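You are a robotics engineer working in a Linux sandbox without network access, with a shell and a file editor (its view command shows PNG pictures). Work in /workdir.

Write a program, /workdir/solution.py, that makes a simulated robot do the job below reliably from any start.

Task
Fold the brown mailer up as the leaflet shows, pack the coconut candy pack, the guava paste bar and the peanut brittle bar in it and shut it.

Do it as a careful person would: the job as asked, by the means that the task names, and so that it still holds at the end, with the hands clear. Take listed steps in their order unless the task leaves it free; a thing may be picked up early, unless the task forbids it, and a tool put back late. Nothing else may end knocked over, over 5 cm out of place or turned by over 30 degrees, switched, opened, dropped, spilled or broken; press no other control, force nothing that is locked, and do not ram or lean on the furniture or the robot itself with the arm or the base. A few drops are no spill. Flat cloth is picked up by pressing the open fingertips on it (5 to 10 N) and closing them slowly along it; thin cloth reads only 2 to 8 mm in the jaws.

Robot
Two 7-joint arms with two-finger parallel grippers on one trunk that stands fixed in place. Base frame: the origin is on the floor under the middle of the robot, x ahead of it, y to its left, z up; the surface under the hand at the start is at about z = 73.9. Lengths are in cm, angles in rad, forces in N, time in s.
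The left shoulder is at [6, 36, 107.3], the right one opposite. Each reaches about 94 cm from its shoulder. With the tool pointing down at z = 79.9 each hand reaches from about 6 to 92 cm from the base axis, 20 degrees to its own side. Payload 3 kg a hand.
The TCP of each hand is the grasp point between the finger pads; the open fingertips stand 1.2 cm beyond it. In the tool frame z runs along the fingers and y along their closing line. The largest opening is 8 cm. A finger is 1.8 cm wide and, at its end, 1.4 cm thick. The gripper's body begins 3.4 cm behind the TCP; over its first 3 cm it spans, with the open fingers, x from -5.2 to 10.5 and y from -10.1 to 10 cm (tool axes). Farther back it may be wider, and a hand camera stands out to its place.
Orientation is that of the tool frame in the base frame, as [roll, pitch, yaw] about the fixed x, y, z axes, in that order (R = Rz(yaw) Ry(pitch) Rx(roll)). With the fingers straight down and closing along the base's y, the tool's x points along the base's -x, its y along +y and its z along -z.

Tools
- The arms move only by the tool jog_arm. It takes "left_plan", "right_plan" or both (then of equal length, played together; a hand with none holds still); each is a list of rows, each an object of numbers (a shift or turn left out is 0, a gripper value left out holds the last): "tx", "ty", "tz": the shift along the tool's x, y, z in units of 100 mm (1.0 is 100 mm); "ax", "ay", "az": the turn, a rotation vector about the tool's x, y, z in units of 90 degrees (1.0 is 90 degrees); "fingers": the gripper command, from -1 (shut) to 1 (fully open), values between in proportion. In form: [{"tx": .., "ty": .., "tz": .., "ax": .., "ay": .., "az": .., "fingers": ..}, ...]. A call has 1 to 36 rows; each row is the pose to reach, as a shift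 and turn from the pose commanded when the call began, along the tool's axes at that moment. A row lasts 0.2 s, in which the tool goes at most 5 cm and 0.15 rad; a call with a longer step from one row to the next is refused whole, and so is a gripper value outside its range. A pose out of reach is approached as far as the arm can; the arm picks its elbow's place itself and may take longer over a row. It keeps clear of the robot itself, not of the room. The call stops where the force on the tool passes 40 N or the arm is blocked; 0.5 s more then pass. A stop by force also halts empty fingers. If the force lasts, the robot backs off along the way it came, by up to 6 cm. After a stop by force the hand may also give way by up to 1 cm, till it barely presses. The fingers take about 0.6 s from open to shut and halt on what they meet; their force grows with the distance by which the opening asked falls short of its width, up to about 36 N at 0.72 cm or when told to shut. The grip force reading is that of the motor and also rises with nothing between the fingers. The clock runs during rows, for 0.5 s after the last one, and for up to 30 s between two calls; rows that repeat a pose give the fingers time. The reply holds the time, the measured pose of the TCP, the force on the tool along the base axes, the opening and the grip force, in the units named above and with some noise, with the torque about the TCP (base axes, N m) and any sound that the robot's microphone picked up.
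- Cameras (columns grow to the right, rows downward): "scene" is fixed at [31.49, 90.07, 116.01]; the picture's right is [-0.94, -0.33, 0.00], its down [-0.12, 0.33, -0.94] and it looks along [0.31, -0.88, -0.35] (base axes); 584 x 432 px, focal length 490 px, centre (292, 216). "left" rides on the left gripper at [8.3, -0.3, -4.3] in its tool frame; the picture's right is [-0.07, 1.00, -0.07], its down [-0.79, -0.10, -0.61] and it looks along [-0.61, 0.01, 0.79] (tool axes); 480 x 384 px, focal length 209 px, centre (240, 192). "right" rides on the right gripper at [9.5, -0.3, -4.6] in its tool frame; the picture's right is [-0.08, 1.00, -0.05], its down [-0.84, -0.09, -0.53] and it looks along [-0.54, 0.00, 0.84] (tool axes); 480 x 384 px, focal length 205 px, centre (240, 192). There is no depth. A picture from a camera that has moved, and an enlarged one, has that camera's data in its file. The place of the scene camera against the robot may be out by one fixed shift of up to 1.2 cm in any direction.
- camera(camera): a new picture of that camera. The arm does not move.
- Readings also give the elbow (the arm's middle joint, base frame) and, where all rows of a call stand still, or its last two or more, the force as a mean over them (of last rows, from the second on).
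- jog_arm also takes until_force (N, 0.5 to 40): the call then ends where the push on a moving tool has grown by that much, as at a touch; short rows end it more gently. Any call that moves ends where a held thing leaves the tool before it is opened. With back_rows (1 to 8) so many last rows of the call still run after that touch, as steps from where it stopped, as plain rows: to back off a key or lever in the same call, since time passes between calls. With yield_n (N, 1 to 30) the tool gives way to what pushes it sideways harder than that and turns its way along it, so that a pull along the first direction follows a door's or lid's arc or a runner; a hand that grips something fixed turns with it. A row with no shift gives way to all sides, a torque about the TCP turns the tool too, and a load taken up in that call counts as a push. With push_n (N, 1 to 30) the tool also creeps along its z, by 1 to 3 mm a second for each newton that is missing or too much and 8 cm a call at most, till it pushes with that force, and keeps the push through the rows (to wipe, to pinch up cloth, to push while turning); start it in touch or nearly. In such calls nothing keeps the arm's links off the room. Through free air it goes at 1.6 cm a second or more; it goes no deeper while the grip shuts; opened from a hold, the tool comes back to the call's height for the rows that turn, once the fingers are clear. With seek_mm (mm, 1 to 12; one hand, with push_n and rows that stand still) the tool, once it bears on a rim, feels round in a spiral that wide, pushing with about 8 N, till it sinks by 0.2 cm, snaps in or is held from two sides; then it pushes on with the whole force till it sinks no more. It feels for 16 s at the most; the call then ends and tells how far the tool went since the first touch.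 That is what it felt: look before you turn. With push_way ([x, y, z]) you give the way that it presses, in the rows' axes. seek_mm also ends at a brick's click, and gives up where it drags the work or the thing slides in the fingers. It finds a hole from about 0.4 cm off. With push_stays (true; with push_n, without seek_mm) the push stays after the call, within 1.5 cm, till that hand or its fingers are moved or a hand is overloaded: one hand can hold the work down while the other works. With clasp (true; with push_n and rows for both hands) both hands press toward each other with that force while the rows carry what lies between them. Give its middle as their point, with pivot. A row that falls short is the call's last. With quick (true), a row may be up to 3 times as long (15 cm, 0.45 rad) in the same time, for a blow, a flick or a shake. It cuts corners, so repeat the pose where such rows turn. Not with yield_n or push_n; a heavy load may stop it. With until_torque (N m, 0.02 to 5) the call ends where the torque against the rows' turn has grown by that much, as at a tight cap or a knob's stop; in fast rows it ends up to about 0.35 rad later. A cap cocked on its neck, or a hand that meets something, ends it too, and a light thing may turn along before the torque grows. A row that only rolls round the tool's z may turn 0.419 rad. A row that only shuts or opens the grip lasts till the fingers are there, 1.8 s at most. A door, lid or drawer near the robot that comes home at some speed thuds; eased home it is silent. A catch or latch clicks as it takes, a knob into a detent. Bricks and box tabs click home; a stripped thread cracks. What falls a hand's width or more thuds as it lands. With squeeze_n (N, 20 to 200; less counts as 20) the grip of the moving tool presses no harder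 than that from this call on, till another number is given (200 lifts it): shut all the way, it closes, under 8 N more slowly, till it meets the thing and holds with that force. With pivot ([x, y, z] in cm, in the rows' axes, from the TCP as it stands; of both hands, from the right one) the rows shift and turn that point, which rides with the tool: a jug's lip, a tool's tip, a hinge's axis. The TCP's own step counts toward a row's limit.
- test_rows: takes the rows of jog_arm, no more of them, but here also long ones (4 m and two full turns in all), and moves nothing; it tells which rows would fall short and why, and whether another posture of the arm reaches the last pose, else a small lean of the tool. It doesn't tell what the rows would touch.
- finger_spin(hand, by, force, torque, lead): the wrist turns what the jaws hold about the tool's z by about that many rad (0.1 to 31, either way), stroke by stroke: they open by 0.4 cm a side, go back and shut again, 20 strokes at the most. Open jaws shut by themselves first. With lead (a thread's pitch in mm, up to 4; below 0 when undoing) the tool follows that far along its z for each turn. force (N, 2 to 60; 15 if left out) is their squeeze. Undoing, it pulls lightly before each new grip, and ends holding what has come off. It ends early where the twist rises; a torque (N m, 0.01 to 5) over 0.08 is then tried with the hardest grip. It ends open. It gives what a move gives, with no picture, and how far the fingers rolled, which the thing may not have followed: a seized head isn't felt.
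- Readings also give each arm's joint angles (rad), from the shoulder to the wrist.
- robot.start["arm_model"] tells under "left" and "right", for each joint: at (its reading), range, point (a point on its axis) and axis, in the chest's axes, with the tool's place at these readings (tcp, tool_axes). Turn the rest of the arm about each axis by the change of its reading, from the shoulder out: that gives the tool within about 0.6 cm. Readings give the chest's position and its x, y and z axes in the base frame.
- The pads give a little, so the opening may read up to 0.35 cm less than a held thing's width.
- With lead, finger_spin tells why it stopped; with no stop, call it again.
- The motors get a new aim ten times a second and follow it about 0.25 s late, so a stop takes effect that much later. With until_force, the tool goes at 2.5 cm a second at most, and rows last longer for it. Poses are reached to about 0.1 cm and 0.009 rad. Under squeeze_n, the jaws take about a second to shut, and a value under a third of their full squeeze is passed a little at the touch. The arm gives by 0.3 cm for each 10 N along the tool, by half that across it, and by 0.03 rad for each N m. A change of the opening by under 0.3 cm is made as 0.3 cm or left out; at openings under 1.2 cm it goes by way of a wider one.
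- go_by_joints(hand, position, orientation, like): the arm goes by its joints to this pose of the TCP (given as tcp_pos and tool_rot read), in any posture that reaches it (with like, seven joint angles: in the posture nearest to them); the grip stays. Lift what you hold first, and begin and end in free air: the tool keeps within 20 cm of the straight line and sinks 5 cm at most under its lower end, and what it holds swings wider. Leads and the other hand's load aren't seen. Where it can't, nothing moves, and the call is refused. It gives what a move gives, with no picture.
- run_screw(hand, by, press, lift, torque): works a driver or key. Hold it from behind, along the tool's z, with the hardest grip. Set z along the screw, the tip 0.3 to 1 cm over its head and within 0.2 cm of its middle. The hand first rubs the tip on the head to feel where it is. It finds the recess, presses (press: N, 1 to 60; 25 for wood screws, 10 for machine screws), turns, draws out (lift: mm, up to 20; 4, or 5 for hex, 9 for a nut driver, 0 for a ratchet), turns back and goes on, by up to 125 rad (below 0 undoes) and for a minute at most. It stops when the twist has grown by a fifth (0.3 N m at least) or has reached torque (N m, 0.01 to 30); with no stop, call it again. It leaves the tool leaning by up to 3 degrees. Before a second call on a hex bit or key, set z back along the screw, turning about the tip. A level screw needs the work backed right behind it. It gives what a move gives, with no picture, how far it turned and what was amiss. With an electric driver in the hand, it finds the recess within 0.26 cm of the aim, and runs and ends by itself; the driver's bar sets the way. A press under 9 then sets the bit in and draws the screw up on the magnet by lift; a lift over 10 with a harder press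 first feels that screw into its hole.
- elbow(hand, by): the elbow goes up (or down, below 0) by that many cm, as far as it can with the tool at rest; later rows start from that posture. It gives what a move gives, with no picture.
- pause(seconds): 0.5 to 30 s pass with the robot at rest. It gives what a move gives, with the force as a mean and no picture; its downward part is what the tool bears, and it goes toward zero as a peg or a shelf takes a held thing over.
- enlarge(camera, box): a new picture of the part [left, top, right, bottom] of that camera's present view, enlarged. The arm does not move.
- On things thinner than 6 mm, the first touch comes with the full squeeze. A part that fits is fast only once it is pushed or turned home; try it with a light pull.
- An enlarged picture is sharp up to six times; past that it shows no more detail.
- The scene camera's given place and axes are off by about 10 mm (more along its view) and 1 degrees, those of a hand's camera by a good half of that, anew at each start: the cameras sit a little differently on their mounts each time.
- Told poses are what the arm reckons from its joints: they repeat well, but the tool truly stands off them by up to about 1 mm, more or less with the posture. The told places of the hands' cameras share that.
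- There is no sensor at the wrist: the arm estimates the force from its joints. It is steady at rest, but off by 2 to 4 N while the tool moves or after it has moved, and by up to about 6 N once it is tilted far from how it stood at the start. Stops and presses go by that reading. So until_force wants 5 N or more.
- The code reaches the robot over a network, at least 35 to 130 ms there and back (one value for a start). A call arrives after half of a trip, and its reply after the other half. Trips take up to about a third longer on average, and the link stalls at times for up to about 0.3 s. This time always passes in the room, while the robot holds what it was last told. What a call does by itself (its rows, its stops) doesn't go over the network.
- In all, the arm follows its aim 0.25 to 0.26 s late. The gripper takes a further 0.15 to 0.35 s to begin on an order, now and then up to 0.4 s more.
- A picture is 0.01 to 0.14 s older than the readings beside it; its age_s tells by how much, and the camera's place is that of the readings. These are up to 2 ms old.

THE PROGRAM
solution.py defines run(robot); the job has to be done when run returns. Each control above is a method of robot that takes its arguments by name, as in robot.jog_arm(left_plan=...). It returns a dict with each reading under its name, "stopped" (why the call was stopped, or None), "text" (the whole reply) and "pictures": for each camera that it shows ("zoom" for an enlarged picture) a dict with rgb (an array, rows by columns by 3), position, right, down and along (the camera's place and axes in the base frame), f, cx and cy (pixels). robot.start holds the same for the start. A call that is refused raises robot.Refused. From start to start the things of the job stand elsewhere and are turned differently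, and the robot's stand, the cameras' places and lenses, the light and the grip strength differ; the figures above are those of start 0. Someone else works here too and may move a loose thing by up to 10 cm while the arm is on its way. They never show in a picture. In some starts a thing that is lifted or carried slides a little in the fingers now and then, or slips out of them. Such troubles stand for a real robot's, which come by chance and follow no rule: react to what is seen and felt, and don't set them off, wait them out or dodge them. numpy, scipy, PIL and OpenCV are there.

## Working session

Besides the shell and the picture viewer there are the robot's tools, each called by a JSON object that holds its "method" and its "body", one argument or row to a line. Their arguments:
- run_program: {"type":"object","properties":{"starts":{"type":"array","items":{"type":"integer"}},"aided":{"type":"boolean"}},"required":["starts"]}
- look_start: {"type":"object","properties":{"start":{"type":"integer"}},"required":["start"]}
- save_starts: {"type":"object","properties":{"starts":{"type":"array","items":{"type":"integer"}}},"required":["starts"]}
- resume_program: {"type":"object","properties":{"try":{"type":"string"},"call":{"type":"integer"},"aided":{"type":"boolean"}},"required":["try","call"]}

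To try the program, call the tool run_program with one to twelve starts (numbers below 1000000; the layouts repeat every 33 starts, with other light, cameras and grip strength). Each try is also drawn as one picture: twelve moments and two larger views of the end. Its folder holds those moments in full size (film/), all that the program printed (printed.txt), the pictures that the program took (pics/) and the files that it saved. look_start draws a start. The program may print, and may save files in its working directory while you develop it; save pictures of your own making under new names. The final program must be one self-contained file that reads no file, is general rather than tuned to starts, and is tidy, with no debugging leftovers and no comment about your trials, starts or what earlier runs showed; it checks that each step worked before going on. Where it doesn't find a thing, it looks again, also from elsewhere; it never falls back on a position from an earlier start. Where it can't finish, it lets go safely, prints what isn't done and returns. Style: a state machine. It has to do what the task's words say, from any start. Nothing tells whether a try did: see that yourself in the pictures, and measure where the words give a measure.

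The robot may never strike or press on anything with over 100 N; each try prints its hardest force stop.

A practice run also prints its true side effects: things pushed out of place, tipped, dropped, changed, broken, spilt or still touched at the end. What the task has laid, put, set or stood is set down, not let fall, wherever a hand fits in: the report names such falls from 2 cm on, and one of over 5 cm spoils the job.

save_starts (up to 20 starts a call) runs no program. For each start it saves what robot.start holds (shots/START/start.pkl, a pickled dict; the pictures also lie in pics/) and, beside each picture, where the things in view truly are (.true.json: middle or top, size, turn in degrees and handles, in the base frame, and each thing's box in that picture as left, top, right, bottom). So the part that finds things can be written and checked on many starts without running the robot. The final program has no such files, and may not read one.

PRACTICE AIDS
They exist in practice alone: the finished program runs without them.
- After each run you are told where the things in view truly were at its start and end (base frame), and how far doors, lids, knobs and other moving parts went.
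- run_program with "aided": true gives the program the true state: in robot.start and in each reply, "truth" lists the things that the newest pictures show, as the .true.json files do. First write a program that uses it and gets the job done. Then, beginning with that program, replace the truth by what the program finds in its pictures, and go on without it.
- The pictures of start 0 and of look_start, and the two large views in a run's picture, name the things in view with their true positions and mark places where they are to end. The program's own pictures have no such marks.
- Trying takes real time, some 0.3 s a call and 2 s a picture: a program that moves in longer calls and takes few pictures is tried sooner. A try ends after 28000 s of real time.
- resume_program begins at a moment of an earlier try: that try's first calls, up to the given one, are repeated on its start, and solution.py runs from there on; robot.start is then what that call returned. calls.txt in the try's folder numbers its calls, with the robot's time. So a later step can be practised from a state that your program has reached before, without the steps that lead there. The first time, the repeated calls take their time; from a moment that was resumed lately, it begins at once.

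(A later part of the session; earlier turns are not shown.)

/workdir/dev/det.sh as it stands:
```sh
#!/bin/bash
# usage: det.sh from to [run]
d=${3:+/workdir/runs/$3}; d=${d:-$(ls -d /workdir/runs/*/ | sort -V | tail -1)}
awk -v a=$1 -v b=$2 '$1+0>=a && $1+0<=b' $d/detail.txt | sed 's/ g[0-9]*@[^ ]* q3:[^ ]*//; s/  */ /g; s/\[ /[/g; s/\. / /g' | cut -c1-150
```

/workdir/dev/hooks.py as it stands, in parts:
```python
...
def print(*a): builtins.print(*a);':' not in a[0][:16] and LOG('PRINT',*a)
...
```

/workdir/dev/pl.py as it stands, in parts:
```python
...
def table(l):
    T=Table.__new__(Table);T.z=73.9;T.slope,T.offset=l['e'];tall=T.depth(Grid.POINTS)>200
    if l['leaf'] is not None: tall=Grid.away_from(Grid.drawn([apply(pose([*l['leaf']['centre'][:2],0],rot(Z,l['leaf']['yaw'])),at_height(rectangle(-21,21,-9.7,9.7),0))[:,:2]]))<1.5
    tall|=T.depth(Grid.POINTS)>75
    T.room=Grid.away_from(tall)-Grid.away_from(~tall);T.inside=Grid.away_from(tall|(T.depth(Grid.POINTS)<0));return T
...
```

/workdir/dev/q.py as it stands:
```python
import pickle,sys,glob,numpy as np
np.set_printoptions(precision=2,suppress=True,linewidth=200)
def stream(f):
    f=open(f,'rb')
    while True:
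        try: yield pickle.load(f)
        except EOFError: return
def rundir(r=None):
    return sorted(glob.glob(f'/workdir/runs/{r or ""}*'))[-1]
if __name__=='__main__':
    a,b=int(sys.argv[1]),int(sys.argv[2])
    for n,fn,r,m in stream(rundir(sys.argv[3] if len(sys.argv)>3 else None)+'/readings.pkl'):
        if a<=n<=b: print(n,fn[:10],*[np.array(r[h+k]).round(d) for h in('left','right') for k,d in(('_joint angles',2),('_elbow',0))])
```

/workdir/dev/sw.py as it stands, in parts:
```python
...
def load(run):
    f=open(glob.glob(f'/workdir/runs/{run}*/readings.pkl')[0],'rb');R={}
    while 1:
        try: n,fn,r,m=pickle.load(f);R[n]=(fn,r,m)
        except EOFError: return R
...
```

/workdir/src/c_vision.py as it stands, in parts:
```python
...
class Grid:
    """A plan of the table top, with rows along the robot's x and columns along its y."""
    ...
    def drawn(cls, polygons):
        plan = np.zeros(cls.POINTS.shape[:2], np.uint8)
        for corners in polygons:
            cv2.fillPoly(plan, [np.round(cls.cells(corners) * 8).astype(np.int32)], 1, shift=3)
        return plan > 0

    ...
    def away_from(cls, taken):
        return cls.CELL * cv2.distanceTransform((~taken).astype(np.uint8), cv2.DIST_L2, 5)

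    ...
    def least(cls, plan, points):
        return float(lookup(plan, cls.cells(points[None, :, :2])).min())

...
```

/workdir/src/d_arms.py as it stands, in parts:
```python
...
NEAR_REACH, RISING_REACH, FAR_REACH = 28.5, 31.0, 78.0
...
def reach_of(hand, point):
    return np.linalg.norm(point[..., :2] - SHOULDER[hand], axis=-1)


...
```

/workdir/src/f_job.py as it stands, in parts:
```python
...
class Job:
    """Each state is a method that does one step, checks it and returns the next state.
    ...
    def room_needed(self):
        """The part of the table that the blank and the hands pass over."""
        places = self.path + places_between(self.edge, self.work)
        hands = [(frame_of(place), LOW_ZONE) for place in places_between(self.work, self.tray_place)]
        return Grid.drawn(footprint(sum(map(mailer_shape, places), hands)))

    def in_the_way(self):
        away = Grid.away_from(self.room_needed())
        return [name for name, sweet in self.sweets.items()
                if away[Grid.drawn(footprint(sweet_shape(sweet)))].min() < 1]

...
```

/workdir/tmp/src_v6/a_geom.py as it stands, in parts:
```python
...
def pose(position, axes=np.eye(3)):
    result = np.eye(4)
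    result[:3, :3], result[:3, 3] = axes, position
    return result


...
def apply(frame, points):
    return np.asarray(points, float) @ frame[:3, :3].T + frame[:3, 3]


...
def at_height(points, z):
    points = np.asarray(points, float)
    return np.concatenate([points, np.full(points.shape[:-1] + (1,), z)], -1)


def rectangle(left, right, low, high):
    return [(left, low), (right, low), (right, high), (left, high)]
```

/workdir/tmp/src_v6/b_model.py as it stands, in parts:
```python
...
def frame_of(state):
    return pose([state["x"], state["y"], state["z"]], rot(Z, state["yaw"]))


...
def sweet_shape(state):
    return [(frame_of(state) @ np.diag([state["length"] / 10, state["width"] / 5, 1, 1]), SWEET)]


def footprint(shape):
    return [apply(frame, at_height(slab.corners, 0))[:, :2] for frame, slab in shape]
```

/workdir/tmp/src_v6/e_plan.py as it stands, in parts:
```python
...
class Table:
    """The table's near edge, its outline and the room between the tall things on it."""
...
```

```bash
cd /workdir && cat > tmp/t9.py <<'E'
import glob,pickle
exec(''.join(open(f).read() for f in sorted(glob.glob('/workdir/src/?_*.py'))))
from PIL import Image
d=pickle.load(open('runs/120_start94/state55.pkl','rb'))
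J=Job.__new__(Job);tb=d.pop('table');J.__dict__.update(d);J.table=Table.__new__(Table);J.table.__dict__.update({k:v.astype('f') if isinstance(v,np.ndarray) else v for k,v in tb.items()})
r=lambda p:[round(float(p[k]),1) for k in('x','y','yaw')]
print(r(J.work),r(J.tray_place),r(J.edge),J.in_the_way(),{n[:3]:r(s) for n,s in J.sweets.items()})
need=J.room_needed();T=J.table;reach=reach_of('left',Grid.POINTS)
M=[Grid.away_from(need)-8,T.inside-7,(T.room-13)/2,reach-NEAR_REACH-6]
print([round(Grid.least(np.float32(m),np.array([[40.,42]])),1) for m in M])
im=np.zeros(need.shape+(3,),np.uint8);im[T.inside>0]=(40,120,40);im[T.room<0]=(120,40,40);im[(T.inside>0)&(T.room<13)]=(90,110,40);im[need]+=np.uint8([0,0,120])
im[abs(reach-34.5)<.3]=255;im[abs(reach-28.5)<.3]=160
for s in J.sweets.values(): im[Grid.drawn(footprint(sweet_shape(s)))]=(255,255,0)
Image.fromarray(im[::-1,::-1]).resize((1020,600),0).save('tmp/a.png')
E
python3 tmp/t9.py
```

```text
[46.0, -2.0, -90.0] [46.0, -2.0, -86.0] [41.2, -2.8, -86.0] ['peanut brittle bar', 'coconut candy pack'] {'gua': [39.9, 41.8, 168.2], 'pea': [65.8, -26.2, 9.2], 'coc': [62.9, -34.6, 14.1]}
[0.0, 6.8, 4.8, 0.0]
```

View /workdir/tmp/a.png

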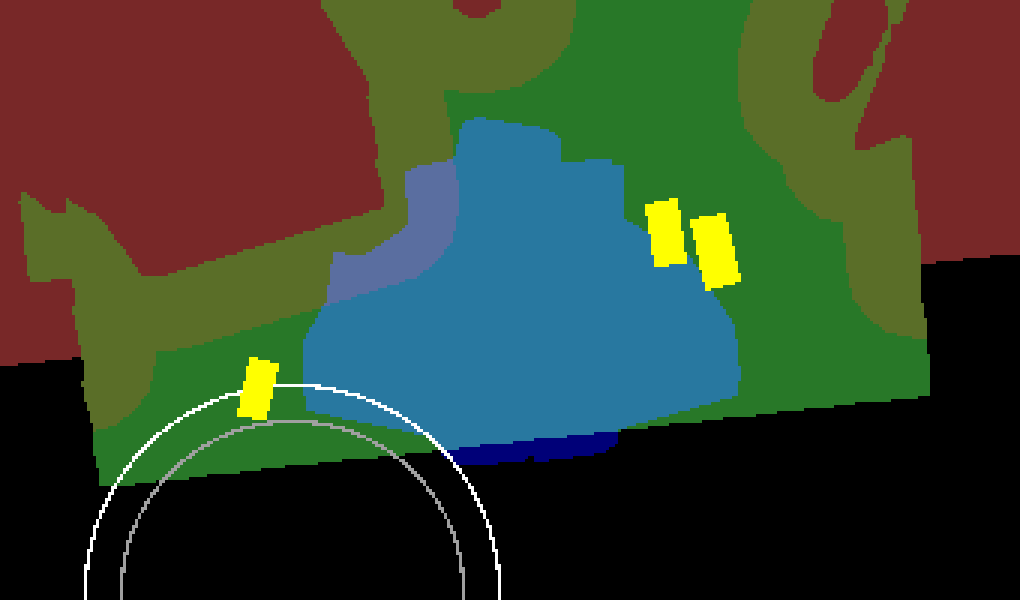

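```bash
cd /workdir && bash dev/det.sh 94 110 120_start81 | cut -c1-150; echo; bash dev/det.sh 64 74 120_start88 | cut -c1-150; echo; bash dev/det.sh 340 344 120_start68 | cut -c1-150; python3 dev/q.py 340 343 120_start68 | cut -c1-150; echo; bash dev/det.sh 54 57 120_start73 | cut -c1-150;  bash dev/det.sh 71 74 120_start91 | cut -c1-150
```

```text
94 press_flat lF[0 0 -1] R[2.2 4.1 0.7]F[0 1 1]w7.98 [0.05 0.06 0.0 -0.0]
95 press_flat lF[0 -1 -1] R[2.2 4.1 0.6]F[1 -2 9]w7.98 [0.05 0.06 -0.1 -0.0]
96 press_flat lF[0 -1 -1] R[2.2 4.1 0.6]F[0 1 1]w7.98 [0.05 0.06 0.0 -0.0]
97 press_flat lF[0 -1 -1] R[2.2 4.1 0.6]F[1 -4 17]w7.98 [0.05 0.06 -0.1 -0.0]
98 lift_front L[-7.8 -8.3 3 ]F[-2 -7 -1]w8.0 rF[0 5 15] FW=14 [0.09 0.53 -0.1 -1.2]
99 lift_front L[-7.7 -8.2 3 ]F[-1 -1 -2]w6.03 rF[0 2 5] BW=2 [0.32 1.03 0.1 -3.6 t2]
100 lift_front lF[-1 -1 -3] R[2.3 4.5 0.6]F[1 5 19]w7.94 BW=-0 FW=18 [0.28 0.96 -0.1 -3.7]
101 lift_front L[-7.6 -8.1 3.4]F[-2 -5 -1]w6.09 rF[1 6 18] FW=21 [0.28 0.96 -0.1 -3.7]
102 lift_front L[-7.5 -8.1 3.4]F[0 0 -1]w4.22 rF[0 2 4] BW=2 [0.41 1.37 0.1 -5.5 t2]
103 lift_front lF[0 -1 -2] R[2.3 4.5 0.6]F[1 5 20]w7.92 BW=-0 FW=25 [0.36 1.30 -0.1 -5.6]
104 lift_front L[-7.5 -8 3.5]F[0 -7 0]w4.28 rF[1 5 20] FW=26 [0.36 1.30 -0.1 -5.6]
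105 lift_front L[-7.5 -7.8 3.6]F[1 -4 0]w2.65 rF[1 5 20] FW=34 [0.37 1.35 -0.1 -6.0]
106 lift_front L[-7.5 -8 3.5]F[1 -1 -2]w2.62 rF[1 5 20] FW=33 [0.37 1.35 -0.1 -6.0]
107 pinch L[-7.5 -8.1 3.6]F[0 -3 0]w1.32 rF[1 5 20] FW=38 [0.37 1.35 -0.1 -6.0]
108 pinch L[-7.5 -7.8 3.8]F[1 0 6]w0.65 rF[1 5 20] FW=43 [0.37 1.35 -0.1 -6.0]
109 pinch lF[1 0 8] R[2.1 4 2.7]F[-1 2 -1]w7.98 LBE=2 LOW=2 [0.21 1.62 0.3 -3.7 t2]
110 let_go L[-7.4 -7.7 4.1]F[0 -1 1]w2.96 rF[-1 2 -1] BW=2 FW=22 LOW=-0 [-0.00 2.87 0.3 -5.1 t2]

64 press_flat lF[-1 2 2] R[2.2 3.9 0.7]F[0 0 3]w7.99 [-0.01 0.03 -0.1 0.1]
65 press_flat lF[-1 2 1] R[2.2 3.9 0.6]F[1 -4 17]w7.97 [-0.01 0.03 -0.1 0.1]
66 lift_front L[-7.5 -8.1 3 ]F[-4 -5 -3]w7.99 rF[2 3 15] FW=14 [0.12 0.64 -0.1 -1.3]
67 lift_front L[-7.5 -8.1 3.4]F[-1 -6 -4]w6.13 rF[3 4 16] FW=21 [0.22 0.98 -0.1 -2.7]
68 lift_front L[-7.5 -8 3.5]F[-1 -4 1]w4.35 rF[3 5 15] FW=29 [0.19 1.07 -0.1 -3.2]
69 lift_front L[-7.6 -8.1 3.6]F[-3 -6 3]w2.78 rF[3 6 14] FW=34 [0.27 1.22 -0.1 -3.9]
70 lift_front L[-7.6 -8.2 3.5]F[0 -2 -1]w2.73 rF[3 6 14] [0.27 1.22 -0.1 -3.9]
71 pinch L[-7.5 -8.3 3.7]F[-4 -6 5]w1.35 rF[3 6 14] FW=39 [0.27 1.25 -0.1 -3.9]
72 pinch L[-7.5 -8.3 3.8]F[-6 -4 8]w0.62 rF[3 7 14] FW=42 [0.26 1.28 -0.1 -4.1]
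73 pinch lF[-1 2 7] R[2.2 3.9 2.9]F[1 1 -2]w7.99 [0.16 1.74 0.1 -2.4 t1]
74 let_go L[-7.4 -8.1 3.8]F[2 0 2]w3.05 rF[1 1 -2] BW=2 FW=22 lid=1 [0.14 2.22 0.4 -2.6 t3]

340 fold_wing lF[1 -2 2] R[22.1 -3 17 ]F[-1 1 -2]w3.44 [-0.05 -0.05 -0.0 0.0]
341 look lF[1 -2 1] R[18.1 -3.1 21 ]F[0 2 -2]w8.0 RLW=98 [-0.05 -0.05 -0.0 0.0]
343 pinch_rim lF[0 0 -1] R[7 -5.6 6 ]F[-2 0 0]w3.04 [-0.07 -0.04 -0.0 0.3]
344 let_go lF[-3 -4 6] R[7 -5.6 6 ]F[-1 1 1]w4.52 [-0.04 -0.04 -0.0 0.3]
340 fold_wing [ 0.72  0.32  0.17  2.51  1.36  0.18 -2.03] [ 18.  23. 135.] [ 0.08 -0.34  0.24  2.87  0.12  0.6  -0.84] [  3. -34. 140.]
341 look [ 0.72  0.32  0.17  2.51  1.35  0.18 -2.03] [ 18.  23. 135.] [ 0.16 -0.41  0.25  2.8   0.14  0.74 -0.75] [  1. -35. 139.]
343 pinch_rim [ 0.72  0.32  0.17  2.51  1.35  0.18 -2.02] [ 18.  23. 135.] [-0.42  0.37  1.07  2.77  0.8  -0.04 -1.77] [ 23. -35. 135.]

54 pick lF[-1 3 0] R[25.1 18.5 0.5]F[1 0 1]w4.66 [-0.03 0.01 -0.0 -0.1]
55 pick lF[-1 3 -1] R[25.2 18.4 4 ]F[0 0 0]w4.66 pea=[50.7,-22.6,77.5]t0 [-0.03 0.01 -0.0 -0.1]
56 park_sweet lF[-1 2 -1] R[24.8 24.7 4 ]F[1 1 0]w3.51 pea=[53.3,-23.9,74.1]t0 [-0.02 0.01 -0.0 -0.1]
57 let_go L[-17 -15.9 45.7]F[-1 2 -1]w7.99 rF[1 1 0] [-0.02 0.01 -0.0 -0.1]
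71 pick L[-26 -31.7 0.5]F[-1 0 -1]w4.29 rF[0 -1 -2] [0.08 -0.10 -0.1 0.0]
72 pick L[-26 -31.7 4 ]F[-1 0 -3]w4.29 rF[0 -1 -2] pea=[40.9,39.0,79.0]t0 [0.08 -0.10 -0.1 0.0]
73 park_sweet L[-28.6 -32.9 4.1]F[-1 1 -1]w1.08 rF[0 -1 -2] pea=[41.0,41.7,75.5]t0 [0.08 -0.10 -0.1 0.0]
74 let_go L[-28.7 -32.9 4.1]F[-1 1 -1]w2.99 rF[0 -1 -2] [0.08 -0.10 -0.1 0.0]
```

```bash
cd /workdir && cat > tmp/t10.py <<'E'
import glob,pickle
exec(''.join(open(f).read() for f in sorted(glob.glob('/workdir/src/?_*.py'))))
L=pickle.load(open('dev/layouts.pkl','rb'))
k=list(L)[0] if isinstance(L,dict) else 0
print(type(L),len(L),type(L[k]),[type(x) for x in L[k]] if not isinstance(L[k],dict) else list(L[k]))
E
python3 tmp/t10.py; cat dev/pl.py
```

```text
<class 'dict'> 33 <class 'dict'> ['m', 'S', 'e', 'leaf']
import sys,glob,pickle,time
exec(''.join(open(f).read() for f in sorted(glob.glob('/workdir/src/?_*.py'))))
np.set_printoptions(precision=0,suppress=True,linewidth=200)
L=pickle.load(open('/workdir/dev/layouts.pkl','rb'));P3=lambda p:np.array([p[k] for k in('x','y','yaw')]).round().astype(int)
def table(l):
    T=Table.__new__(Table);T.z=73.9;T.slope,T.offset=l['e'];tall=T.depth(Grid.POINTS)>200
    if l['leaf'] is not None: tall=Grid.away_from(Grid.drawn([apply(pose([*l['leaf']['centre'][:2],0],rot(Z,l['leaf']['yaw'])),at_height(rectangle(-21,21,-9.7,9.7),0))[:,:2]]))<1.5
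    tall|=T.depth(Grid.POINTS)>75
    T.room=Grid.away_from(tall)-Grid.away_from(~tall);T.inside=Grid.away_from(tall|(T.depth(Grid.POINTS)<0));return T
if __name__=='__main__':
  rng=np.random.default_rng(int(sys.argv[1]));sh=float(sys.argv[2])
  for s,l in L.items():
    if len(sys.argv)>3 and str(s) not in sys.argv[3:]: continue
    T=table(l);w=T.work_place(BLANK_ZONE);h,e=T.edge_place(w);m=dict(l['m']);a=rng.uniform(0,6.3);m['x']+=sh*np.cos(a);m['y']+=sh*np.sin(a);o=[P3(m)];t0=time.time();over=0
    for i in range(8):
        p=T.slide_path(m,e);c,g=T.stroke(p)
        if c<2:o.append('STUCK');break
        over=min(over,min(T.depth(apply(frame_of(q),BLANK_RIM)).min() for q in p[:c]))
        m=dict(p[c-1]);o+=['W' if max(abs(c[1]) for c,_ in g.values())>10 else 'e',P3(m)]
        if c==len(p):break
        for k,d in(('x',.4),('y',.4),('yaw',1.5)):m[k]+=rng.normal()*d
    print(s,*o,'over %.0f'%over,'%.1fs'%(time.time()-t0))
```

```bash
cd /workdir && cat > tmp/t10.py <<'E'
import glob,pickle
exec(''.join(open(f).read() for f in sorted(glob.glob('/workdir/src/?_*.py'))))
L=pickle.load(open('dev/layouts.pkl','rb'))
def side_room(frame,sweet,others):
    outlines=[np.float32(c) for c in footprint(sum(map(sweet_shape,others),[]))]
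    sides=apply(frame,at_height(rectangle(-1.2,1.2,-sweet['width']/2,sweet['width']/2),0))
    return min(-cv2.pointPolygonTest(o,tuple(p[:2]),True) for o in outlines for p in sides)
print(L[0]['S'])
for k,l in L.items():
    S=l['S'];o=[]
    for n,s in S.items():
        r=[side_room(frame_of(s)@pose([x,0,0]),s,[t for m,t in S.items() if m!=n]) for x in (-1.8,0,1.8)]
        if min(r)<5:o.append((n[:3],np.round(r,1)))
    if o:print(k,o)
E
python3 tmp/t10.py
```

```text
{'coconut candy pack': {'x': 55.5, 'y': -48.6, 'z': 73.9, 'yaw': np.float64(61.80502093753782), 'length': np.float64(11.005907504608603), 'width': np.float64(5.458937625582467)}, 'guava paste bar': {'x': 36.4, 'y': -34.7, 'z': 73.9, 'yaw': 133.0, 'length': 9.7, 'width': 4.6}, 'peanut brittle bar': {'x': 47.3, 'y': 25.6, 'z': 73.9, 'yaw': -139.0, 'length': 9.9, 'width': 4.5}}
11 [('coc', array([3.8, 3.4, 3.4])), ('pea', array([4.6, 5.6, 6.6]))]
28 [('coc', array([2.5, 2.3, 2.2])), ('pea', array([2.1, 1.9, 2. ]))]
29 [('coc', array([2., 2., 2.])), ('gua', array([7.8, 6. , 4.2]))]
30 [('coc', array([5.5, 4.5, 3.7])), ('gua', array([3.1, 2.5, 2.6]))]
```

```bash
cd /workdir && ls && wc -l src/*.py && cat src/f_job.py | head -520
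```

```text
dev
pics
runs
shots
solution.py
src
start0
tmp
   86 src/a_geom.py
   94 src/b_model.py
  337 src/c_vision.py
  208 src/d_arms.py
  158 src/e_plan.py
  950 src/f_job.py
 1833 total
# ---------------------------------------------------------------- the job

LID_LENGTH = 10.97
POSE_DOUBT = {"x": 0.5, "y": 0.5, "yaw": 2}
STATIONS = ((22, 60, 108, facing(180, nod=15)), (18, 48, 106, facing(90)), (31, 42, 119, facing(0, nod=-22)))
OUTER_STATIONS = ((38, 52, 116, facing(0, nod=-10)), (50, 40, 118, facing(0, nod=-22)))
PARTS = ("back wall", "left ears", "right ears", "left wall", "right wall", *SWEETS,
         "left wing", "right wing", "lid")
SWING = (0, 1, 2, 4, 7, 13, 22, 34, 46, 58, 70, 80, 90, 100, 110, 120, 130, 135)
TRIES = 4


def lid_frame(lid):
    """On the lid's crease of the formed tray, with z along the lid."""
    return pose([0, BACK_CREASE, 7.65], rot(X, lid))


def tuck_frame(lid, tuck):
    return lid_frame(lid) @ pose([0, 0, LID_LENGTH], rot(X, tuck))


class Job:
    """Each state is a method that does one step, checks it and returns the next state.

    A state whose check fails raises Trouble. The hands then get clear and the step is tried again.
    """

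    def __init__(self, robot):
        self.robot, self.arms = robot, Arms(robot)
        self.tones, self.mounts, self.survey_views = {}, {}, []
        self.mailer, self.sweets, self.table = None, {}, None
        self.edge = self.work = self.tray_place = self.path = None
        self.first = self.holder = self.hold = self.presser = None
        self.pending = self.last_look = self.last_grip = None
        self.done, self.failures = set(), Counter()

    def run(self):
        state = self.survey
        while state:
            try:
                state = state()
            except (Trouble, self.robot.Refused) as trouble:
                print(f"{state.__name__}: {trouble}")
                state = self.after_failure(state)
        undone = [part for part in PARTS if part not in self.done]
        print(f"Not done: {', '.join(undone)}." if undone else "The mailer is packed and shut.")

    def after_failure(self, state):
        if state in (self.give_up, self.get_clear):
            return None
        self.failures[state.__name__] += 1
        if self.failures[state.__name__] >= TRIES:
            return self.give_up
        if state in (self.survey, self.feel_table, self.plan_slide):
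            self.pending = self.survey
        elif state in (self.park_sweet, self.slide_blank, self.lift_front):
            self.pending = self.plan_slide
        elif state not in (self.recover, self.catch_front, self.take_front, self.resume):
            self.pending = state
        return self.recover

    def finish(self, part):
        self.done.add(part)
        self.failures.clear()

    def formed(self):
        """Whether a side wall holds the front and back walls upright."""
        return bool(self.done & {"left wall", "right wall"})

    def lies_at(self, place):
        return len(places_between(self.mailer, place)) <= 2

    # -- poses

    def at(self, hand, point, axes, spot=(0, 0, 0), on=np.eye(4)):
        """A tool pose in the mailer's frame, or in a frame 'on' it."""
        return frame_of(self.mailer) @ mirrored(hand, on @ tool_at(point, axes, spot))

    def overhead(self, hand, aside, ahead, z, axes):
        return pose([0, 0, 0], rot(Z, -90)) @ mirrored(hand, tool_at([aside, ahead, z], axes))

    def ready(self, hand):
        """Beside and above the mailer, with the camera on it."""
        return self.at(hand, [18, -3, 21], facing(60))

    def aside(self, hand):
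        return self.at(hand, [28, -3, 24], facing(60))

    def on_front(self, hand, angle, length=4.6):
        """Round the front wall, 'length' from its crease, when it stands at that angle."""
        c, s = cos_sin(angle)
        return self.at(hand, [GRIP_X, FRONT_CREASE - length * c, CARD / 2 + length * s], facing(90, nod=90 - angle))

    def under_front(self, hand, angle, nod, opening, depth=2.4, gap=0.0):
        """With the outer finger's pad against the front wall's free edge."""
        c, s = cos_sin(angle)
        return self.at(hand, [GRIP_X, FRONT_CREASE - WALL * c - gap, WALL * s], facing(90, nod=nod),
                       (0, opening / 2, -depth))

    def on_rim(self, hand, above=0):
        """Where a hand holds the upright front wall, leaning out of the other's way."""
        return self.at(hand, [6.7, FRONT_CREASE, 5.1], facing(90, 21), (0, 0, above))

    def on_wall(self, hand, x, z, opening, lean=0, nod=0):
        """Astride a side wall, with the outer fingertip at x and z."""
        return self.at(hand, [x, -1, z], facing(0, lean, nod), (0, -opening / 2, 0))

    def swung(self, tool, angle):
        """Where a tool pose gets to when the base tips up round the back crease."""
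        frame = frame_of(self.mailer)
        return frame @ hinge(BACK_CREASE * Y + CARD / 2 * Z, X, -angle) @ np.linalg.inv(frame) @ tool

    def carried(self, angle):
        """Where the holding hand is when it has swung the base up round the back crease."""
        c, s = cos_sin(angle)
        return pose(frame_of(self.mailer)[:3, :3] @ [0, 11.35 * (1 - c), 11.4 * s]) @ self.hold

    def side_of(self, sweet):
        return "left" if sweet["y"] > self.mailer["y"] else "right"

    # -- looking

    def view(self, hand):
        self.arms.take_bearings(hand)
        view = View(self.arms.picture(hand), hand, self.tones[hand]).corrected(self.mounts[hand])
        view.ignore_floor(self.table)
        return view

    def rise(self):
        """Both empty hands straight up, over everything on the table or as far as they reach."""
        with contextlib.suppress(Trouble):
            self.arms.move({hand: [raised(tool, max(0, 106 - tool[2, 3]))] for hand, tool in self.arms.aim.items()},
                           step=4.5)
        for hand in HANDS:
            self.arms.unwind(hand)

    def go_overhead(self, station, hands=HANDS):
        self.arms.move({hand: self.arms.route(hand, self.overhead(hand, *station)) for hand in hands}, 8, step=4.5)

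    def track(self, views, *folds):
        """Brings the mailer's place and the angles of the named creases up to date."""
        doubt = {**POSE_DOUBT, **{fold: 5 for fold in folds}}
        mailer = dict(self.mailer)
        for _ in range(3):
            for fold in folds:
                mailer = folded(mailer, fold, fold_angle(views[0], mailer, fold))
            fit = fit_outline(mailer_shape, mailer, doubt, views)
            if fit.matched > 25 and fit.share > 0.4:
                self.mailer = fit.state
                return
            mailer = search_mailer(views, {**self.mailer, **{key: mailer[key] for key in POSE_DOUBT}})
        raise Trouble("the mailer is not to be seen where it was")

    def look(self, hand, *folds):
        """Looks at the mailer from the hand's ready pose, unless nothing has moved since it last did."""
        reading, view = self.last_look or (None, None)
        if reading is not self.arms.reading or view.hand != hand:
            self.arms.go(hand, self.ready(hand), 8)
            if self.arms.unwind(hand, slack=1.6):
                self.arms.go(hand, self.arms.route(hand, self.aside(hand)) + [self.ready(hand)])
            self.arms.raise_elbow(hand)
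            view = self.view(hand)
            self.last_look = self.arms.reading, view
        self.track([view], *folds)
        return view

    def expect(self, fold, low, high):
        if not low <= self.mailer[fold] <= high:
            raise Trouble(f"the {fold} stands at {self.mailer[fold]:.0f} degrees")

    # -- holding

    def pinch(self, hand, what, relieved=None):
        """Shuts the jaws gently on a single sheet of card. A 'relieved' hand then stops pressing the mailer down."""
        self.arms.set_jaws(hand, *np.linspace(self.arms.opening(hand), 1.3, 7)[1:])
        self.arms.set_jaws(hand, 0)
        if relieved:
            self.arms.lift(relieved, 3, step=1)
        if not self.arms.pinches(hand):
            raise Trouble(f"the {hand} hand has missed the {what}")
        self.arms.held[hand] = what

    def let_go(self, hand, opening):
        self.arms.held.pop(hand, None)
        if self.holder == hand:
            self.holder = None
        self.arms.set_jaws(hand, opening, squeeze_n=200)

    def withdraw(self, hand):
        """Empties the hand and draws it back along its fingers, then up, as far as it gets."""
        if self.arms.held.get(hand) in SWEETS and self.arms.carries(hand):
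            height = self.table.z + 16 - self.arms.aim[hand][2, 3]
            self.arms.lift(hand, height, step=1)
            beside = off_shoulder(hand, raised(self.last_grip, 2.5))
            self.arms.approach(hand, self.arms.route(hand, raised(beside, 12)) + [beside, self.last_grip])
        self.let_go(hand, np.clip(self.arms.opening(hand) + 1.5, 3, 8))
        tool, clear = self.arms.aim[hand], self.mailer["z"] + 22
        back = off_shoulder(hand, tool @ pose(-6 * Z))
        if tool[2, 3] < clear + 1:
            with contextlib.suppress(Trouble):
                self.arms.go(hand, [tool @ pose(-2 * Z), back, raised(back, max(0, clear - back[2, 3]))],
                             step=[0.8, 0.8, 1.5])

    def press_flat(self, hand, point, axes, opening):
        """Holds a flat panel down on the table."""
        self.arms.approach(hand, [self.at(hand, [*point, z], axes, CAMERA_SIDE) for z in (4, 0.6)], opening)
        self.arms.touch_down(hand)
        self.arms.lift(hand, -0.7, step=0.25)

    def stand_front_up(self, hand):
        self.arms.go(hand, [self.on_front(hand, angle, 5) for angle in (67, 78, 90)], turn=0.06)
        self.mailer["front"] = 90
        self.holder, self.hold = hand, self.arms.aim[hand]

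    def set_down(self):
        self.arms.touch_down(self.holder)
        self.hold = self.arms.aim[self.holder]

    def lower_base(self, lowest=0):
        """The holding hand swings the base back down from wherever it has got to."""
        way = [self.carried(angle) for angle in SWING[::-1] if angle >= lowest]
        nearest = np.argmin([distance(tool, self.arms.aim[self.holder])[0] for tool in way])
        self.arms.go(self.holder, way[nearest:])

    def draw_to(self, place, *beside):
        """Draws the mailer over the table by its front wall; a hand 'beside' it goes along."""
        back = np.linalg.inv(frame_of(self.mailer))
        places = places_between(self.mailer, place)[1:]
        self.arms.move({hand: [frame_of(each) @ back @ self.arms.aim[hand] for each in places]
                        for hand in (self.holder, *beside)}, step=1)
        self.mailer, self.hold = places[-1], self.arms.aim[self.holder]

    def pinch_rim(self, hand):
        self.arms.approach(hand, [self.at(hand, [16, -7, 15], facing(75)), self.on_rim(hand, 4), self.on_rim(hand)],
                           3 if self.formed() else 4.2)
        self.pinch(hand, "front wall")
        self.holder, self.hold = hand, self.arms.aim[hand]

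    def free(self, hand):
        """Frees this hand by giving the front wall to the other."""
        if self.holder == hand:
            self.look(OTHER[hand])
            self.pinch_rim(OTHER[hand])
            self.let_go(hand, 3)
            self.arms.go(hand, [self.on_rim(hand, 5), self.at(hand, [18, -7, 15], facing(75))], step=[1.5, 3])
        if not self.arms.pinches(self.holder):
            raise Trouble("the front wall is no longer held")

    def stand_back(self):
        """Leaves the mailer standing by itself."""
        if self.holder:
            self.first = self.holder
            self.let_go(self.first, 3)
            self.arms.go(self.first, [self.on_rim(self.first, 5), self.aside(self.first)], step=[1.5, 3])

    def on_wall_top(self, x, z, lean=55):
        return self.at(self.presser, [x, -3, z], facing(90, lean), CAMERA_SIDE)

    def steady(self):
        """The nearer hand bears on a side wall, lest a push on the lid slide the mailer off. Gives the free hand."""
        if not self.presser:
            self.stand_back()
            self.presser = "left" if self.mailer["y"] > 0 else "right"
            self.look(self.presser, "lid")
            self.arms.approach(self.presser, [self.on_wall_top(*place) for place in ((18, 14, 35), (13, 10), (9.55, 8.4))],
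                               1.5)
            self.arms.touch_down(self.presser)
            self.arms.lift(self.presser, -0.35, step=0.15)
        return OTHER[self.presser]

    def hand_for(self, part):
        """The hand on a side where that part is still to do, made free to work."""
        hand = self.holder if f"{OTHER[self.holder]} {part}" in self.done else OTHER[self.holder]
        self.free(hand)
        return hand

    def locate(self, hand, name):
        """Looks for a sweet from where the hand is, then from farther off. Tells how far it has moved."""
        expected = self.sweets[name]
        seen = find_sweets([self.view(hand)], self.mailer, [name], expected)
        for station in (STATIONS[-1], *OUTER_STATIONS, STATIONS[1]):
            if seen:
                break
            self.arms.lift(hand, max(0, 106 - self.arms.aim[hand][2, 3]))
            self.go_overhead(station, [hand])
            seen = find_sweets([self.view(hand)], self.mailer, [name])
        if not seen:
            raise Trouble(f"the {name} is not to be seen")
        self.sweets.update(seen)
        return np.hypot(seen[name]["x"] - expected["x"], seen[name]["y"] - expected["y"])

    def grip_frame(self, hand, name, shift=0.0):
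        others = [state for other, state in self.sweets.items() if other != name]
        return self.table.sweet_grip(hand, self.sweets[name], others, shift)

    def pick(self, hand, name, shift=0.0, lean=0):
        """Takes a sweet by its long sides and lifts it clear of the others."""
        def above(z, lean=0):
            return self.grip_frame(hand, name, shift)[0] @ tool_at([0, 0, z], facing(90, lean))

        for _ in range(TRIES):
            self.arms.go(hand, self.arms.route(hand, off_shoulder(hand, above(24))), 8, step=4.5)
            if self.locate(hand, name) > 4 or self.formed() and self.make_room(hand, above(0)):
                continue
            self.arms.go(hand, off_shoulder(hand, above(11)))
            if self.locate(hand, name) > 1.2:
                continue
            width, grip = self.sweets[name]["width"], above(0.5, lean * (reach_of(hand, above(0)[:3, 3]) > 26))
            beside = off_shoulder(hand, raised(grip, 2.5))
            self.arms.go(hand, [beside, raised(grip, 2.5)], min(8, width + 2.4), step=1.5)
            if self.view(hand).bare_share(self.sweets[name]) < 0.2:
                break
            self.arms.go(hand, [beside, raised(beside, 8)])
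        else:
            raise Trouble(f"the {name} does not keep its place")
        self.arms.go(hand, grip, step=0.5, until_force=12)
        if name == COCONUT:
            self.arms.set_jaws(hand, *np.linspace(width, width - 2.1, 4))
        else:
            self.arms.set_jaws(hand, 0, squeeze_n=20)
        if not self.arms.carries(hand):
            raise Trouble(f"the {name} is not between the fingers")
        self.arms.held[hand], self.last_grip = name, grip
        self.arms.go(hand, [raised(grip, 2.5), off_shoulder(hand, raised(grip, 3.5))], step=1)

    def make_room(self, hand, tool):
        """Draws the tray aside if the hand would meet it at that pose. Tells whether it had to."""
        away = Grid.away_from(Grid.drawn([apply(tool, HAND_OUTLINE)[:, :2]]))
        for shift in range(0, 19, 3):
            place = {**self.mailer, "y": self.mailer["y"] + shift * SIDE[hand]}
            if away[Grid.drawn(footprint(mailer_shape(place)))].min() > (2 if shift else 0.5):
                break
        if shift:
            self.arms.go(hand, self.arms.route(hand, self.aside(hand)))
            self.pinch_rim(OTHER[hand])
            self.draw_to(place)
            self.stand_back()
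        return shift > 0

    def release(self, hand, name):
        self.let_go(hand, min(self.sweets[name]["width"] + 0.7, 6.2))

    # -- states: after a failure

    def recover(self):
        """Gets the working hand clear, and the holding hand back to its place."""
        self.last_look = self.presser = None
        if self.mailer is None:
            return self.pending
        if self.holder and not self.arms.pinches(self.holder):
            self.holder = None
        for hand in HANDS:
            if hand != self.holder:
                self.withdraw(hand)
                self.arms.unwind(hand)
        if self.pending in (self.survey, self.plan_slide):
            return self.pending
        self.arms.move({hand: self.arms.route(hand, self.aside(hand)) for hand in HANDS if hand != self.holder})
        if self.pending in (self.pack_sweet, self.lower_lid, self.tuck_in, self.press_home):
            return self.pending
        if self.holder is None:
            return self.catch_front if self.pending == self.fold_back else self.take_front
        self.lower_base()
        return self.pending

    def catch_front(self):
        """Takes the front wall in the air if the mailer has come to rest on its lid, and sets the base down."""
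        hand = self.first
        self.arms.move({each: [self.at(each, [27, 0, 24], facing(85))] for each in HANDS}, 8)
        views = [self.view(each) for each in HANDS]
        try:
            for _ in range(2):
                self.mailer = sprung_back(views, self.mailer)
                self.track(views)
        finally:
            tipped = self.mailer.pop("base")
        if tipped < 12:
            return self.take_front

        def on_wall(share, length):
            tool = self.on_front(hand, np.interp(share, [0, 1], [self.mailer["front"], 90]), length)
            return self.swung(tool, (1 - share) * tipped)

        self.arms.approach(hand, [raised(on_wall(0, 10), 4), on_wall(0, 10), on_wall(0, 4.3)], 6)
        self.pinch(hand, "front wall")
        self.arms.go(hand, [on_wall(share, 5) for share in np.linspace(0, 1, 7)], step=1.2)
        self.holder, self.mailer["front"] = hand, 90
        self.set_down()
        self.free(hand)
        return self.resume

    def give_up(self):
        """Lets go of everything, with the mailer standing on the table."""
        if self.holder:
            self.withdraw(OTHER[self.holder])
            self.lower_base()
        for hand in HANDS if self.mailer else ():
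            self.withdraw(hand)
        return None

    # -- states: getting ready

    def survey(self):
        """Finds the blank, and by its known outline how the hand cameras really sit."""
        self.rise()
        pictures = []
        for station in STATIONS + (OUTER_STATIONS if self.failures else ()):
            self.go_overhead(station)
            pictures += [(self.arms.picture(hand), hand) for hand in HANDS]
        views = [View(*picture) for picture in pictures]
        self.mailer = find_blank(views, 74.0)
        self.tones = {hand: card_tone([v for v in views if v.hand == hand], self.mailer) for hand in HANDS}
        self.survey_views = [View(picture, hand, self.tones[hand]) for picture, hand in pictures]
        self.calibrate({"z": 1.5})
        return self.feel_table

    def calibrate(self, also):
        mounts = {(hand, i): doubt for hand in HANDS for i, doubt in enumerate(MOUNT_DOUBT)}
        fit = fit_outline(mailer_shape, self.mailer, {"x": 3, "y": 3, "yaw": 5, **mounts, **also},
                          self.survey_views, (16, 12, 8, 5, 3, 3))
        if fit.share < 0.6:
            raise Trouble("the pictures do not agree on where the mailer lies")
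        self.mounts = {hand: mount_of(fit.state, hand) for hand in HANDS}
        self.mailer = {key: fit.state[key] for key in PIVOT}
        views = [view.corrected(self.mounts[view.hand]) for view in self.survey_views]
        self.sweets = find_sweets(views, self.mailer, SWEETS)
        if len(self.sweets) < len(SWEETS):
            raise Trouble("not all the sweets are to be seen")
        self.table = Table(views, self.mailer, self.sweets)

    def feel_table(self):
        """Measures the table's height with the fingertips of both hands."""
        things = [mailer_shape(self.mailer), *map(sweet_shape, self.sweets.values())]
        bare = ((Grid.away_from(Grid.drawn(footprint(sum(things, [])))) > 4)
                & (self.table.inside > 4) & (self.table.room > 13))
        heights = []
        for hand in HANDS:
            spots = Grid.POINTS[bare & (reach_of(hand, Grid.POINTS) > 40) & (Grid.POINTS[..., 1] * SIDE[hand] < 0)]
            spot = spots[np.linalg.norm(spots - [46, -18 * SIDE[hand]], axis=1).argmin()]
            touch = tool_at([*spot, self.mailer["z"]], facing(90 + easy_yaw(hand, spot)))
            self.arms.approach(hand, self.arms.route(hand, raised(touch, 28)) + [raised(touch, 4), raised(touch, 0.9)], 0)
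            self.arms.touch_down(hand)
            heights.append(self.arms.aim[hand][2, 3] - TIP + 0.01)
            self.arms.lift(hand, 30, step=4.5)
        if np.ptp(heights) > 0.22:
            raise Trouble("the hands do not agree on the table's height")
        self.mailer["z"] = np.mean(heights)
        self.calibrate({})
        self.work, self.tray_place = map(self.table.work_place, (BLANK_ZONE, TRAY_ZONE))
        self.first, self.edge = self.table.edge_place(self.work)
        return self.plan_slide

    def plan_slide(self):
        """Looks at the table afresh and decides what to move next."""
        self.rise()
        self.go_overhead(STATIONS[-1])
        views = [self.view(hand) for hand in HANDS]
        self.mailer = find_blank(views, self.table.z)
        self.track(views)
        self.sweets.update(find_sweets(views, self.mailer, SWEETS))
        before, self.path = self.path, self.table.slide_path(self.mailer, self.edge)
        if before and len(self.path) < len(before) - 3:
            del self.failures["slide_blank"]
        return self.park_sweet if self.in_the_way() else self.slide_blank

    def room_needed(self):
        """The part of the table that the blank and the hands pass over."""
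        places = self.path + places_between(self.edge, self.work)
        hands = [(frame_of(place), LOW_ZONE) for place in places_between(self.work, self.tray_place)]
        return Grid.drawn(footprint(sum(map(mailer_shape, places), hands)))

    def in_the_way(self):
        away = Grid.away_from(self.room_needed())
        return [name for name, sweet in self.sweets.items()
                if away[Grid.drawn(footprint(sweet_shape(sweet)))].min() < 1]

    def park_sweet(self):
        """Sets a sweet down out of the mailer's way, or first one that hems it in."""
        blocking = self.in_the_way()
        name = max(SWEETS, key=lambda name: (self.grip_frame(self.side_of(self.sweets[name]), name)[1] > 0.4,
                                             name in blocking))
        hand, others = self.side_of(self.sweets[name]), [self.sweets[other] for other in SWEETS if other != name]
        spot = self.table.parking_place(hand, self.sweets[name], others, self.room_needed())
        self.pick(hand, name)
        yaw = easy_yaw(hand, spot) + np.clip(twist_of(hand, self.last_grip), -90, 90)
        place = tool_at([*spot, self.table.z + 0.55], facing(90 + yaw))
        self.arms.go(hand, self.arms.route(hand, raised(place, 3.5)), step=2)
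        self.arms.go(hand, place, step=0.5)
        self.release(hand, name)
        self.arms.lift(hand, 6)
        self.sweets[name].update(x=spot[0], y=spot[1], yaw=yaw)
        return self.plan_slide

    def slide_blank(self):
        """Slides the blank toward the table's edge with a fingertip in two of its inner corners."""
        count, grips = self.table.stroke(self.path)
        if count < 2:
            raise Trouble("the hands have no room to slide the mailer")

        def tools(places, gap, *heights):
            return {hand: [frame_of(place) @ corner_tool(*grips[hand], gap, z) for place in places for z in heights]
                    for hand in HANDS}

        above = tools([self.mailer], 0.5, 29, 9)
        self.arms.move({hand: self.arms.route(hand, high) + [low] for hand, (high, low) in above.items()}, 0, step=4.5)
        self.track([self.view(hand) for hand in HANDS])
        if not self.lies_at(self.path[0]):
            raise Trouble("the mailer has been moved")
        self.arms.move(tools([self.mailer], 0.5, 2.5), step=1.5)
        try:
            self.arms.move(tools([self.mailer], 0.5, 0.1), step=0.4, until_force=12)
            self.arms.move(tools([self.mailer] + self.path[1:count], 0, 0.1), step=1.2)
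            self.mailer = dict(self.path[count - 1])
            self.arms.move(tools([self.mailer], 0.4, 0.1))
        finally:
            self.arms.move({hand: [raised(tool, 6)] for hand, tool in self.arms.aim.items()}, step=2)
        return self.lift_front if count == len(self.path) else self.plan_slide

    # -- states: the tray
```

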